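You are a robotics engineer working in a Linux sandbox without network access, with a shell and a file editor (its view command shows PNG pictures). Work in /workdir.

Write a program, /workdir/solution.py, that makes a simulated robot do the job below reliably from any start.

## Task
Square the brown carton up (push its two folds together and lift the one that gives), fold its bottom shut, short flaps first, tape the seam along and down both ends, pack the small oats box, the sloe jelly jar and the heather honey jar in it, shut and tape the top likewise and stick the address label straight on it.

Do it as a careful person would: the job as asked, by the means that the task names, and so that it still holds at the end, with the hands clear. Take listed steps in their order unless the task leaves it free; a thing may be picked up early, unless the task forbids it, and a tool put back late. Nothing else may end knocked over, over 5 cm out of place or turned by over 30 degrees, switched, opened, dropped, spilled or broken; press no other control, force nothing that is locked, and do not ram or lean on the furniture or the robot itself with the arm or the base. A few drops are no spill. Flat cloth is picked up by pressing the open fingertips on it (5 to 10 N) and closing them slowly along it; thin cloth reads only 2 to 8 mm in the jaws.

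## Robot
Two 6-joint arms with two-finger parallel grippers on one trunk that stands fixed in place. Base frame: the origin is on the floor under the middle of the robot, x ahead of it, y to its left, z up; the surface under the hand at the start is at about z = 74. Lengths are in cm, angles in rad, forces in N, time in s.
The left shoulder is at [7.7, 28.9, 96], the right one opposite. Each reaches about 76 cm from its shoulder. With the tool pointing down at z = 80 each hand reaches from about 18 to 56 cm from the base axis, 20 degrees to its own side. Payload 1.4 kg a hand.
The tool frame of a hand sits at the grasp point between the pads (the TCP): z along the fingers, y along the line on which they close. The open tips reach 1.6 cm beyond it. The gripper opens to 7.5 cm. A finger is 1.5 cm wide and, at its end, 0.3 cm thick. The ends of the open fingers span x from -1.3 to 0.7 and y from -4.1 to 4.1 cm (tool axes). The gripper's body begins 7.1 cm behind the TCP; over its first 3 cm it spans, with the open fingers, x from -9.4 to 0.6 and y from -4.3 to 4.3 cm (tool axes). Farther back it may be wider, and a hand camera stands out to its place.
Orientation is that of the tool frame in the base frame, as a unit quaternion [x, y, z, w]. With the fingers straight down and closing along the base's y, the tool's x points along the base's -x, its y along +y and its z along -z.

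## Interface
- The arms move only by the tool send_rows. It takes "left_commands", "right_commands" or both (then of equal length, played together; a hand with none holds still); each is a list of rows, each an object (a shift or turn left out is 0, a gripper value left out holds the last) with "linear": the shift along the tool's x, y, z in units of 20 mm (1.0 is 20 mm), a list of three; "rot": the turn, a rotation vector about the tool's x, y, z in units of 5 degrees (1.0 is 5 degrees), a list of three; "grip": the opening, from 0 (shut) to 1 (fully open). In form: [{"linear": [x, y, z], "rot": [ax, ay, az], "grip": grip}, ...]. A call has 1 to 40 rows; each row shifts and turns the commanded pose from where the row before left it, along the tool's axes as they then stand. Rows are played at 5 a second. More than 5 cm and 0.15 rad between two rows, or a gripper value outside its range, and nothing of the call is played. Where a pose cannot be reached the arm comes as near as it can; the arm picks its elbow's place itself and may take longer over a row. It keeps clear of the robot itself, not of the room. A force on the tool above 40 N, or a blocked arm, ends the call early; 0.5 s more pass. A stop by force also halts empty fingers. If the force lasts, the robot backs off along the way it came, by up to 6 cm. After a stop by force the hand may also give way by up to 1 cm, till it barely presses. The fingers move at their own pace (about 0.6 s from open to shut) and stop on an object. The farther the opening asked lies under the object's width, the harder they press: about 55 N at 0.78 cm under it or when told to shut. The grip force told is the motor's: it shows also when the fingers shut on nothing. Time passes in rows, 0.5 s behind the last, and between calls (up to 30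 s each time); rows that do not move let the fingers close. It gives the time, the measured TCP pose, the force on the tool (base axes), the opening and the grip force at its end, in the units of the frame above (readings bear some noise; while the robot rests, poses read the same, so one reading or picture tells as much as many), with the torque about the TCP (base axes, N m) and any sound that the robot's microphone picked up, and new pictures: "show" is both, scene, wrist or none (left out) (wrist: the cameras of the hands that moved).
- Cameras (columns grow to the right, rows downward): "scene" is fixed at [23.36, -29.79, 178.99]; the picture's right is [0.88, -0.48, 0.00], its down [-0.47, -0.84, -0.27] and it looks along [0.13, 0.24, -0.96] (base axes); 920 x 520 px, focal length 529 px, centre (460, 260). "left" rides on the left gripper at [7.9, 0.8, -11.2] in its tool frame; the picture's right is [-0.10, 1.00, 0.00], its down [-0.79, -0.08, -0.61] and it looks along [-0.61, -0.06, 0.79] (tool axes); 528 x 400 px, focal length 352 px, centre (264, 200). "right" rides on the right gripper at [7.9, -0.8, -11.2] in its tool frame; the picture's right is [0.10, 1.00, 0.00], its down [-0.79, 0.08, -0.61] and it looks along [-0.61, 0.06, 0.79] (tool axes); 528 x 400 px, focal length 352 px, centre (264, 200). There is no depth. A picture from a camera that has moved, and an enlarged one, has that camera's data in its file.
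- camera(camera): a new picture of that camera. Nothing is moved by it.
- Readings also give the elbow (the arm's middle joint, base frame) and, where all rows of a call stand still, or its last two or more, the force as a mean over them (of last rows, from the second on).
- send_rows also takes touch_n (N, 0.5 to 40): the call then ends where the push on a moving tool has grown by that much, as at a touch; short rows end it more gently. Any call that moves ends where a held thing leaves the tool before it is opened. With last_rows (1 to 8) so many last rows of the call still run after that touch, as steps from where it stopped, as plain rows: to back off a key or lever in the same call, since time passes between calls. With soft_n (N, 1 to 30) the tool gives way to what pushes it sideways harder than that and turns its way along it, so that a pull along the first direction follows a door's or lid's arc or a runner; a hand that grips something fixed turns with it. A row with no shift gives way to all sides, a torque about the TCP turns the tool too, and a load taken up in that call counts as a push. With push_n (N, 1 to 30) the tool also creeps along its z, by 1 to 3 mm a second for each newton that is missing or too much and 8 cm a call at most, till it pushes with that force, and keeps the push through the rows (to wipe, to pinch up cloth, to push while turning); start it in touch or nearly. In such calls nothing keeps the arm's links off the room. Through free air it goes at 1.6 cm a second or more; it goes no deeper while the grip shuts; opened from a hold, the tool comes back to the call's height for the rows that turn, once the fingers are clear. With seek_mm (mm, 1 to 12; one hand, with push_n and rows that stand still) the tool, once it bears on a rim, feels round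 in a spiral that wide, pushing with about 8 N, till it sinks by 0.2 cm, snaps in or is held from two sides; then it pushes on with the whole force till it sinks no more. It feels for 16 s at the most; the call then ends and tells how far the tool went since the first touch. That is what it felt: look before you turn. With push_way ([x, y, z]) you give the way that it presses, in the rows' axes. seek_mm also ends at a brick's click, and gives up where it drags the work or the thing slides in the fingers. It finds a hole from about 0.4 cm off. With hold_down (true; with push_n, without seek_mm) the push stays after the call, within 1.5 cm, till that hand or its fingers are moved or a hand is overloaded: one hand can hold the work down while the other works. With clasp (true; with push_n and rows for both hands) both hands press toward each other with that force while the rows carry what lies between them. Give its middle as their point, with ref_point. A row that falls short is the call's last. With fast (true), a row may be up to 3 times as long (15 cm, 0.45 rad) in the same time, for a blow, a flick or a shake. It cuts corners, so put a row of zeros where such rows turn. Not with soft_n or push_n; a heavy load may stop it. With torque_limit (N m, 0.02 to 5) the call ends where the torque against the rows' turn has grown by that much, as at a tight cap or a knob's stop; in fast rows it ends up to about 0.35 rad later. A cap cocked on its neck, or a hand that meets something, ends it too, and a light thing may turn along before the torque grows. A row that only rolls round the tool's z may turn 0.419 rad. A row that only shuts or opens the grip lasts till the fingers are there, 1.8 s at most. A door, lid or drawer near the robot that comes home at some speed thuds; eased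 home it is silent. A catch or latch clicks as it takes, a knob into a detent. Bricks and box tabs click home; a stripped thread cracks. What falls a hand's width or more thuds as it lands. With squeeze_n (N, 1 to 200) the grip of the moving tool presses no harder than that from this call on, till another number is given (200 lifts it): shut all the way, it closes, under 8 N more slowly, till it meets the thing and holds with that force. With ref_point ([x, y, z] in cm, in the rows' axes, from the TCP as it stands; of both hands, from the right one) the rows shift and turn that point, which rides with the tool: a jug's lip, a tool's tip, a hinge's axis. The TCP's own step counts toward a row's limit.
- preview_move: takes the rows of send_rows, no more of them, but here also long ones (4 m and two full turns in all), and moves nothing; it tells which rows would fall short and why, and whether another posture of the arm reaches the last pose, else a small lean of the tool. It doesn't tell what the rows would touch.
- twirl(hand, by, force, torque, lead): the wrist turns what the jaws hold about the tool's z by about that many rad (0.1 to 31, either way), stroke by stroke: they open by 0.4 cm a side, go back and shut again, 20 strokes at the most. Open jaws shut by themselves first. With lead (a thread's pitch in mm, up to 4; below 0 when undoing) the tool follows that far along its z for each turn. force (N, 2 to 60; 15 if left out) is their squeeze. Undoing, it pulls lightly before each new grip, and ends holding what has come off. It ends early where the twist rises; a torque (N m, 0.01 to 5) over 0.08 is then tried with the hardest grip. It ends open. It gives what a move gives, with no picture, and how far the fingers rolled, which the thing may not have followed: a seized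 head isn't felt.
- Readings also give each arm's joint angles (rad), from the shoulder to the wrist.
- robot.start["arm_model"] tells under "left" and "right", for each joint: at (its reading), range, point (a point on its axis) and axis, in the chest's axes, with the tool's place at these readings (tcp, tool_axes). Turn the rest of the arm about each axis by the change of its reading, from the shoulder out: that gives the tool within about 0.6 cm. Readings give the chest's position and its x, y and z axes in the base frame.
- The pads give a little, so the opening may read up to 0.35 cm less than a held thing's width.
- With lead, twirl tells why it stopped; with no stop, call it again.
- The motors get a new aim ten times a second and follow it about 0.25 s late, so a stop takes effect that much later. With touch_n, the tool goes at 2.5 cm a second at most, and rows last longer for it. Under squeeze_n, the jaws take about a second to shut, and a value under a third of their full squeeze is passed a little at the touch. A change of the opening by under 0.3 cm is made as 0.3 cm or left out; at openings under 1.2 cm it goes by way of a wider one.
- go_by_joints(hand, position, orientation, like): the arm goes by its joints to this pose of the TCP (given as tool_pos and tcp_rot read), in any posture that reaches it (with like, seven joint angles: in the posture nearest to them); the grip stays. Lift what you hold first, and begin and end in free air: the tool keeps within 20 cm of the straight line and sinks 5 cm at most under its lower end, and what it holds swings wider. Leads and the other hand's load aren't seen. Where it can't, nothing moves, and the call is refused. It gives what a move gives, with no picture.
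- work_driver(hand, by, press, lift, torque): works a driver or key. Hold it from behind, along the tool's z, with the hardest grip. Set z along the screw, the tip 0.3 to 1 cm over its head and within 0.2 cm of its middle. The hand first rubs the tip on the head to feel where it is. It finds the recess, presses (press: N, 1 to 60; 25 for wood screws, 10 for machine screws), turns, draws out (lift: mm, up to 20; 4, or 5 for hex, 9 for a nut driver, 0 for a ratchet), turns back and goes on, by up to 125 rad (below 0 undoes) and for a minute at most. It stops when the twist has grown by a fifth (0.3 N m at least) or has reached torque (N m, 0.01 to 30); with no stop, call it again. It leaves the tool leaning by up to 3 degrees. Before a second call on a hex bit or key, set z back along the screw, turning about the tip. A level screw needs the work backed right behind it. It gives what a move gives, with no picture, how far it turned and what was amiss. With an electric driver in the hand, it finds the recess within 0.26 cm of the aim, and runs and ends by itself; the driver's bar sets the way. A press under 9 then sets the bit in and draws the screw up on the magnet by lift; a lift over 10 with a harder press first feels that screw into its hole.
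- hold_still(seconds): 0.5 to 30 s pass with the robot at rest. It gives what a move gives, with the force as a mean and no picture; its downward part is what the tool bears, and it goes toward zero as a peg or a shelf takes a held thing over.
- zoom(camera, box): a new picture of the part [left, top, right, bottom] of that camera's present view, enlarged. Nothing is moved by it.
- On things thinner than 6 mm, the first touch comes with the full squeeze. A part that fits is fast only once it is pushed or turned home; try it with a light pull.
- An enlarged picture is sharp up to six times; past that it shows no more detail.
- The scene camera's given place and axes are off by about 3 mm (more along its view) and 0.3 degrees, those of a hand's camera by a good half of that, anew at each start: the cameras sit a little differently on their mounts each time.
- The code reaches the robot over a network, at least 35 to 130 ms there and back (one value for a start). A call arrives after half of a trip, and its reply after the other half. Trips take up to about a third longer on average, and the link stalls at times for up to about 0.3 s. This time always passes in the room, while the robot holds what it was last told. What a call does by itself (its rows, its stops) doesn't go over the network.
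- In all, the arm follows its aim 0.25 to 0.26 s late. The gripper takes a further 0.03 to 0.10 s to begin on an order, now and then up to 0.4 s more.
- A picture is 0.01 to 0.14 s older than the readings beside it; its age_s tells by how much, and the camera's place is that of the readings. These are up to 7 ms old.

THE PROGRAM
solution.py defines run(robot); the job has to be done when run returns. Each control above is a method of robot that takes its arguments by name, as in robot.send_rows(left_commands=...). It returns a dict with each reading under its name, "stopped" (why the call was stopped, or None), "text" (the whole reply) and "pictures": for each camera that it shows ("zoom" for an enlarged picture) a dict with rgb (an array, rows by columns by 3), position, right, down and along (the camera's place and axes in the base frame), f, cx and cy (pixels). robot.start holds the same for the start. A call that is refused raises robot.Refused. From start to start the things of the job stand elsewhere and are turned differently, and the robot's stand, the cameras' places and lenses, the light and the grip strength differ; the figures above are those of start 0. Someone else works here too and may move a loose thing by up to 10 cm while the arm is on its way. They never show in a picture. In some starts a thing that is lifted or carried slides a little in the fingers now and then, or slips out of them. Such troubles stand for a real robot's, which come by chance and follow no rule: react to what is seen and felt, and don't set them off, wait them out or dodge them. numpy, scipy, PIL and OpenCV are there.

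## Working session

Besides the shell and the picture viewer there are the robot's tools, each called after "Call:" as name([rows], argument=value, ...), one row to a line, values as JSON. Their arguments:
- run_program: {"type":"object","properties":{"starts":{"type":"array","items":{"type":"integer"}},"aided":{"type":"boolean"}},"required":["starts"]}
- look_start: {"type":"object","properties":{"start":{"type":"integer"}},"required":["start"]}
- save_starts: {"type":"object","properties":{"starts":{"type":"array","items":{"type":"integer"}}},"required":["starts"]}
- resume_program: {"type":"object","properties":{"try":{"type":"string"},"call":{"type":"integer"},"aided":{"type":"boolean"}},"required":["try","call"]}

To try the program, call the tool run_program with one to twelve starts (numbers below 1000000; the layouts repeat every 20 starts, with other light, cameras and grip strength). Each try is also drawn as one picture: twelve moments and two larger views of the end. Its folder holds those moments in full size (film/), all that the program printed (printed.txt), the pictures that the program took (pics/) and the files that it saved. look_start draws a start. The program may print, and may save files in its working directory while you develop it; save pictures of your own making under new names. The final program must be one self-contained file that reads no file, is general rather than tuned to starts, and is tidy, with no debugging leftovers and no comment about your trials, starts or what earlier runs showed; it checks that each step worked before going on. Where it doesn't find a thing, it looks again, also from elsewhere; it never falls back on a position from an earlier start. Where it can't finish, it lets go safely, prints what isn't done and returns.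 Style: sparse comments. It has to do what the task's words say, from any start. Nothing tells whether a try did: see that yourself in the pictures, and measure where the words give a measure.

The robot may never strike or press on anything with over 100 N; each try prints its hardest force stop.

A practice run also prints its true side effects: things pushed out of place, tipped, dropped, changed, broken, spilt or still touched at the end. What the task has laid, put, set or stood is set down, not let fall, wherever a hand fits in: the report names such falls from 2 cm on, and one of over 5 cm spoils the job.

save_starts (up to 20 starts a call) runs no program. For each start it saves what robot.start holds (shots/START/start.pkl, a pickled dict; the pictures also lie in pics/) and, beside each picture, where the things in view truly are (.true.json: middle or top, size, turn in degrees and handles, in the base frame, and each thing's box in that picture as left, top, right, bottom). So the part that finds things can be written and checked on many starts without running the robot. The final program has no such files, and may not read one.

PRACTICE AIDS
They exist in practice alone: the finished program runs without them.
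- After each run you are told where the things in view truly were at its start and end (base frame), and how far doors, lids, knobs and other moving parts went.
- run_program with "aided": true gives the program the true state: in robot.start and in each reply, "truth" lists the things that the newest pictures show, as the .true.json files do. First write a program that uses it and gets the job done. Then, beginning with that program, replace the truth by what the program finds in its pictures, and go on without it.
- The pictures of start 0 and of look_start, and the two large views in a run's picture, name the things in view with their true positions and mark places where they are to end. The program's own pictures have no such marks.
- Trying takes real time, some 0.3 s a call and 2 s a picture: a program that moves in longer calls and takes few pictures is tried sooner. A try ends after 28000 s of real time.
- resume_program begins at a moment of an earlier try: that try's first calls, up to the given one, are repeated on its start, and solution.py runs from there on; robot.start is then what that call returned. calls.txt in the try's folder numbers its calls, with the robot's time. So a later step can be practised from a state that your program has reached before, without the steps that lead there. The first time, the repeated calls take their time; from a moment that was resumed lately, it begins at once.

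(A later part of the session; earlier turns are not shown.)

```bash
cd /workdir/dev; ls -la; wc -l *.py; cat kin.py rig.py
```

```text
total 208
drwxr-xr-x 2 agent agent  4096 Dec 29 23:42 .
drwxr-xr-x 8 agent agent  4096 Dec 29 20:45 ..
-rw-r--r-- 1 agent agent  6347 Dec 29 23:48 body.py
-rwxr-xr-x 1 agent agent   163 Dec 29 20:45 build.sh
-rw-r--r-- 1 agent agent   971 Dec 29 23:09 crop.py
-rw-r--r-- 1 agent agent 12399 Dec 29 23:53 dbg.py
-rw-r--r-- 1 agent agent  2351 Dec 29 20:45 e1.py
-rw-r--r-- 1 agent agent  2826 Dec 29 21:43 e10.py
-rw-r--r-- 1 agent agent  1851 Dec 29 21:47 e11.py
-rw-r--r-- 1 agent agent  1166 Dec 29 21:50 e12.py
-rw-r--r-- 1 agent agent  6196 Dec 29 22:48 e13.py
-rw-r--r-- 1 agent agent  1202 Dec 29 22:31 e14.py
-rw-r--r-- 1 agent agent  1733 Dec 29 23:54 e15.py
-rw-r--r-- 1 agent agent   580 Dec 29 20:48 e2.py
-rw-r--r-- 1 agent agent  2672 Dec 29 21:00 e3.py
-rw-r--r-- 1 agent agent  1630 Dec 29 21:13 e4.py
-rw-r--r-- 1 agent agent   235 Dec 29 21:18 e5.py
-rw-r--r-- 1 agent agent  2172 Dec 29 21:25 e6.py
-rw-r--r-- 1 agent agent  2118 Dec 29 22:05 e7.py
-rw-r--r-- 1 agent agent  1877 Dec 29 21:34 e8.py
-rw-r--r-- 1 agent agent  1767 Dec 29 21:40 e9.py
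-rw-r--r-- 1 agent agent  1437 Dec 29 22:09 e_open.py
-rw-r--r-- 1 agent agent  1671 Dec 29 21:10 gfit.py
-rw-r--r-- 1 agent agent  4381 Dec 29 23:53 job.py
-rw-r--r-- 1 agent agent  4055 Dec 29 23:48 kin.py
-rw-r--r-- 1 agent agent   980 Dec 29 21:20 lay.py
-rwxr-xr-x 1 agent agent   269 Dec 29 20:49 m.sh
-rw-r--r-- 1 agent agent  2697 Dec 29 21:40 mock.py
-rw-r--r-- 1 agent agent   869 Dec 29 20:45 mont.py
-rwxr-xr-x 1 agent agent   118 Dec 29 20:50 p.sh
-rw-r--r-- 1 agent agent   321 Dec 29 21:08 res.py
-rw-r--r-- 1 agent agent 10951 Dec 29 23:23 resume.py
-rw-r--r-- 1 agent agent  6410 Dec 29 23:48 rig.py
-rw-r--r-- 1 agent agent  1529 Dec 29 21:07 s1.py
-rw-r--r-- 1 agent agent  1165 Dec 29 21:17 s2.py
-rw-r--r-- 1 agent agent  9864 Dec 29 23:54 s_flaps.py
-rw-r--r-- 1 agent agent  9082 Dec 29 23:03 s_open.py
-rw-r--r-- 1 agent agent   765 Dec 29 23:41 t1.py
-rw-r--r-- 1 agent agent  1443 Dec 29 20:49 tools.py
   141 body.py
    13 crop.py
   211 dbg.py
    46 e1.py
    41 e10.py
    29 e11.py
    21 e12.py
    96 e13.py
    25 e14.py
    27 e15.py
    12 e2.py
    43 e3.py
    29 e4.py
     5 e5.py
    33 e6.py
    32 e7.py
    31 e8.py
    25 e9.py
    19 e_open.py
    28 gfit.py
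    93 job.py
   122 kin.py
    22 lay.py
    44 mock.py
    15 mont.py
     5 res.py
     2 resume.py
   142 rig.py
    38 s1.py
    19 s2.py
   163 s_flaps.py
   161 s_open.py
    11 t1.py
    24 tools.py
  1768 total
import itertools
import math
import numpy as np
import cv2
from scipy.optimize import least_squares
from scipy.spatial.transform import Rotation

TABLE = 74.0
X, Y, Z = np.eye(3)
rad, deg = math.radians, math.degrees


def vec(*a):
    return np.array(a, float)


def unit(v):
    v = np.asarray(v, float)
    return v / np.linalg.norm(v)


def wrap(a, period=2 * math.pi):
    return (a + period / 2) % period - period / 2


def turn(axis, angle):
    return Rotation.from_rotvec(unit(axis) * angle).as_matrix()


def rotvec(R):
    return Rotation.from_matrix(R).as_rotvec()


def pose(p=(0, 0, 0), R=np.eye(3)):
    T = np.eye(4)
    T[:3, :3], T[:3, 3] = R, p
    return T


def inv(T):
    return pose(-T[:3, :3].T @ T[:3, 3], T[:3, :3].T)


def apply(T, p):
    return np.asarray(p, float) @ T[:3, :3].T + T[:3, 3]


def axes(z, x=None, y=None):
    """Tool orientation with the fingers along z and its x (or y) as near as can be to the given one."""
    z = unit(z)
    x = unit(np.cross(y, z)) if x is None else unit(np.asarray(x, float) - z * np.dot(x, z))
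    return np.column_stack([x, np.cross(z, x), z])


def blend(A, B, s):
    R = A[:3, :3] @ Rotation.from_rotvec(s * rotvec(A[:3, :3].T @ B[:3, :3])).as_matrix()
    return pose(A[:3, 3] + s * (B[:3, 3] - A[:3, 3]), R)


def gap(A, B):
    return np.linalg.norm(A[:3, 3] - B[:3, 3]), np.linalg.norm(rotvec(A[:3, :3].T @ B[:3, :3]))


# ---------------------------------------------------------------- arm kinematics

UPPER, FORE, BEND, LINK, HAND, OFFSET = 26.4, 25.22, 0.2402, 7.39, 16.68, 4.4
LOW = vec(-2.58, -1.535, 0.035, -1.535, 0.035, -2.059)
HIGH = vec(3.02, 2.059, 3.054, 1.535, 3.106, 2.059)
TIP = vec(-0.2, 0, 1.6)
SIDE = {"left": 1.0, "right": -1.0}


def chain(hand, q):
    """Tool pose and the shoulder, elbow, wrist and hand-joint places for joint angles q."""
    s = SIDE[hand]
    out = vec(math.cos(q[0]), -s * math.sin(q[0]), 0)
    side = np.cross(Z, out)
    lean = lambda a: math.sin(a) * out + math.cos(a) * Z
    shoulder = vec(6, 30 * s, 96) + 2 * out
    elbow = shoulder + UPPER * lean(q[1])
    wrist = elbow + FORE * lean(q[1] + q[2] - BEND)
    d = lean(q[1] + q[2] + q[3])
    joint = wrist + LINK * d
    x0 = np.cross(side, d)
    z = math.sin(q[4]) * d - s * math.cos(q[4]) * side
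    x = math.cos(q[5]) * x0 - s * math.sin(q[5]) * np.cross(z, x0)
    return pose(joint + HAND * z + OFFSET * x, np.column_stack([x, np.cross(z, x), z])), (shoulder, elbow, wrist, joint)


def solve(hand, T):
    """Joint angles for a tool pose and the least room to any limit (below 0: out of reach)."""
    s = SIDE[hand]
    x, z = T[:3, 0], T[:3, 2]
    joint = T[:3, 3] - OFFSET * x - HAND * z - vec(6, 30 * s, 96)
    a = math.atan2(joint[1], joint[0])
    out = vec(math.cos(a), math.sin(a), 0)
    side = vec(-out[1], out[0], 0)
    pitch = wrap(math.atan2(z @ out, z[2]) - 2.4) + 2.4
    d = math.sin(pitch) * out + math.cos(pitch) * Z
    r, h = joint @ out - 2 - LINK * math.sin(pitch), joint[2] - LINK * math.cos(pitch)
    reach = math.hypot(r, h)
    inner = math.acos(max(-1, min(1, (reach ** 2 - UPPER ** 2 - FORE ** 2) / (2 * UPPER * FORE))))
    q1 = wrap(math.atan2(r, h) - 1) + 1 - math.atan2(FORE * math.sin(inner), UPPER + FORE * math.cos(inner))
    x0 = np.cross(side, d)
    q = vec(-s * a, q1, inner + BEND, pitch - q1 - inner - BEND, math.atan2(z @ d, -s * (z @ side)),
            math.atan2(-s * (x @ np.cross(z, x0)), x @ x0))
    room = min((q - LOW).min(), (HIGH - q).min(), (UPPER + FORE - 0.5 - reach) / 10)
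    return q, room


def ease(hand, T, at=TIP, spare=0.06):
    """The pose nearest to T that the arm can take, with the tool's point `at` left in place."""
    q, room = solve(hand, T)
    if room >= spare:
        return T
    low, high = LOW + spare, HIGH - spare
    low[2] = 0.62

    def miss(q):
        A = chain(hand, q)[0]
        return np.r_[apply(A, at) - apply(T, at), 0.5 * rotvec(A[:3, :3].T @ T[:3, :3])]
    return chain(hand, least_squares(miss, np.clip(q, low + 1e-3, high - 1e-3), bounds=(low, high)).x)[0]


# ---------------------------------------------------------------- motion

DOWN = axes(-Z, x=-X)
OPENING = 7.5


class Failed(Exception):
    pass


class Rig:
    """Keeps both arms' commanded poses and turns waypoints into rows."""

    def __init__(self, robot):
        self.robot, self.last = robot, robot.start
        self.aim = {h: self.at(h) for h in SIDE}
        self.opening = {h: None for h in SIDE}

    def at(self, hand):
        return pose(self.last[hand + "_tool_pos"], Rotation.from_quat(self.last[hand + "_tcp_rot"]).as_matrix())

    def force(self, hand):
        return vec(*self.last[hand + "_contact_force"])

    def width(self, hand):
        return self.last[hand + "_width"]

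    def play(self, paths, grips=None, **options):
        """Plays one pose a row for each hand. Gives the reason of a stop, or None."""
        n = max(len(p) for p in paths.values())
        paths = {h: [self.aim[h]] + [ease(h, T, spare=0.015) for T in list(p) + [p[-1]] * (n - len(p))] for h, p in paths.items()}
        parts = [max(math.ceil(max(np.divide(gap(p[i], p[i + 1]), (4.95, 0.149))) + 1e-9) for p in paths.values()) for i in range(n)]
        source = [i for i, m in enumerate(parts) for _ in range(m)]
        paths = {h: p[:1] + [blend(p[i], p[i + 1], (k + 1) / m) for i, m in enumerate(parts) for k in range(m)] for h, p in paths.items()}
        n = len(source)
        for first in range(0, n, 40):
            call = {}
            for h, path in paths.items():
                rows = []
                for i in range(first, min(first + 40, n)):
                    step = inv(path[i]) @ path[i + 1]
                    row = {"linear": (step[:3, 3] / 2).tolist(), "rot": (rotvec(step[:3, :3]) / rad(5)).tolist()}
                    if grips and grips.get(h) is not None:
                        g = grips[h][min(source[i], len(grips[h]) - 1)] if np.ndim(grips[h]) else grips[h]
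                        row["grip"] = float(np.clip(g / OPENING, 0, 1))
                    rows.append(row)
                call[h + "_commands"] = rows
            self.last = self.robot.send_rows(**call, **options)
            stop = self.last["stopped"] or ("out of reach" if "out of reach" in self.last["text"] else None)
            for h, path in paths.items():
                part = path[first:first + 41]
                self.aim[h] = self.nearest(h, part) if stop else part[-1]
            if "commanded pose is now the measured one" in self.last["text"]:
                self.aim = {h: self.at(h) for h in SIDE}
            if stop:
                return stop
        return None

    def nearest(self, hand, path):
        here = self.at(hand)
        fine = [blend(a, b, s) for a, b in zip(path, path[1:]) for s in np.linspace(0, 1, 11)]
        return min(fine, key=lambda T: gap(T, here)[0] + 5 * gap(T, here)[1])

    def move(self, left=None, right=None, speed=15.0, spin=0.6, grips=None, rest=0, **options):
        """Straight moves through waypoints; with both hands, their legs are played together."""
        ways = {h: [w] if np.ndim(w) == 2 else list(w) for h, w in (("left", left), ("right", right)) if w is not None}
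        legs = max(len(w) for w in ways.values())
        paths, at = {h: [] for h in ways}, dict(self.aim)
        for k in range(legs):
            to = {h: w[min(k, len(w) - 1)] for h, w in ways.items()}
            n = max(max(gap(at[h], to[h])[0] / min(speed / 5, 4.9), gap(at[h], to[h])[1] / min(spin / 5, 0.147)) for h in ways)
            n = max(1, math.ceil(n - 1e-6))
            for h in ways:
                paths[h] += [blend(at[h], to[h], (i + 1) / n) for i in range(n)]
            at.update(to)
        for h in paths:
            paths[h] += [paths[h][-1]] * rest
        return self.play(paths, grips, **options)

    def go(self, hand, way, grip=None, **options):
        return self.move(**{hand: way}, grips={hand: grip}, **options)

    def by_joints(self, hand, way, speed):
        """Rows that follow the joints' straight way through the waypoints."""
        qs = [np.clip(solve(hand, T)[0], LOW, HIGH) for T in [self.aim[hand]] + list(way)]
        fine = [blend(self.aim[hand], chain(hand, qs[0])[0], s) for s in np.linspace(0, 1, 21)]
        fine += [chain(hand, a + (b - a) * s)[0] for a, b in zip(qs, qs[1:]) for s in np.linspace(0, 1, 101)]
        path, at = [], self.aim[hand]
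        for T, after in zip(fine, fine[1:]):
            d, a = gap(at, after)
            if d > speed / 5 or a > 0.14:
                path.append(T)
                at = T
        return path + [fine[-1]]

    def swing(self, left=None, right=None, grips=None, speed=22.0):
        ways = {h: [w] if np.ndim(w) == 2 else w for h, w in (("left", left), ("right", right)) if w is not None}
        return self.play({h: self.by_joints(h, w, speed) for h, w in ways.items()}, grips)

    def jaws(self, hand, opening, **options):
        return self.play({hand: [self.aim[hand]] * 2}, {hand: opening}, **options)

    def shift(self, hand, by, **options):
        return self.go(hand, pose(by) @ self.aim[hand], **options)

    def settle(self, hand, goal, tries=2, within=0.2):
        """Takes up the lag of the soft joints."""
        for _ in range(tries):
            here = self.at(hand)
            d, a = gap(here, goal)
            if d < within and a < 0.02:
                break
            aim = self.aim[hand]
            self.go(hand, pose(aim[:3, 3] + goal[:3, 3] - here[:3, 3], goal[:3, :3] @ here[:3, :3].T @ aim[:3, :3]))

    def picture(self, camera, box=None):
        if box is None:
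            return self.robot.camera(camera=camera)["pictures"][camera]
        return self.robot.zoom(camera=camera, box=[int(round(b)) for b in box])["pictures"]["zoom"]


def project(pic, p):
    d = np.asarray(p, float) - pic["position"]
    depth = d @ pic["along"]
    return np.stack([pic["cx"] + pic["f"] * (d @ pic["right"]) / depth, pic["cy"] + pic["f"] * (d @ pic["down"]) / depth], -1)


def ray(pic, uv):
    uv = np.asarray(uv, float)
    return (pic["along"] + (uv[..., :1] - pic["cx"]) / pic["f"] * pic["right"] + (uv[..., 1:] - pic["cy"]) / pic["f"] * pic["down"])


def on_level(pic, uv, z):
    d = ray(pic, uv)
    return pic["position"] + d * (z - pic["position"][2]) / d[..., 2:]


def mount(hand):
    s = SIDE[hand]
    return vec(7.9, 0.8 * s, -11.2), axes(vec(-0.61, -0.06 * s, 0.79), x=vec(-0.10 * s, 1, 0))
```

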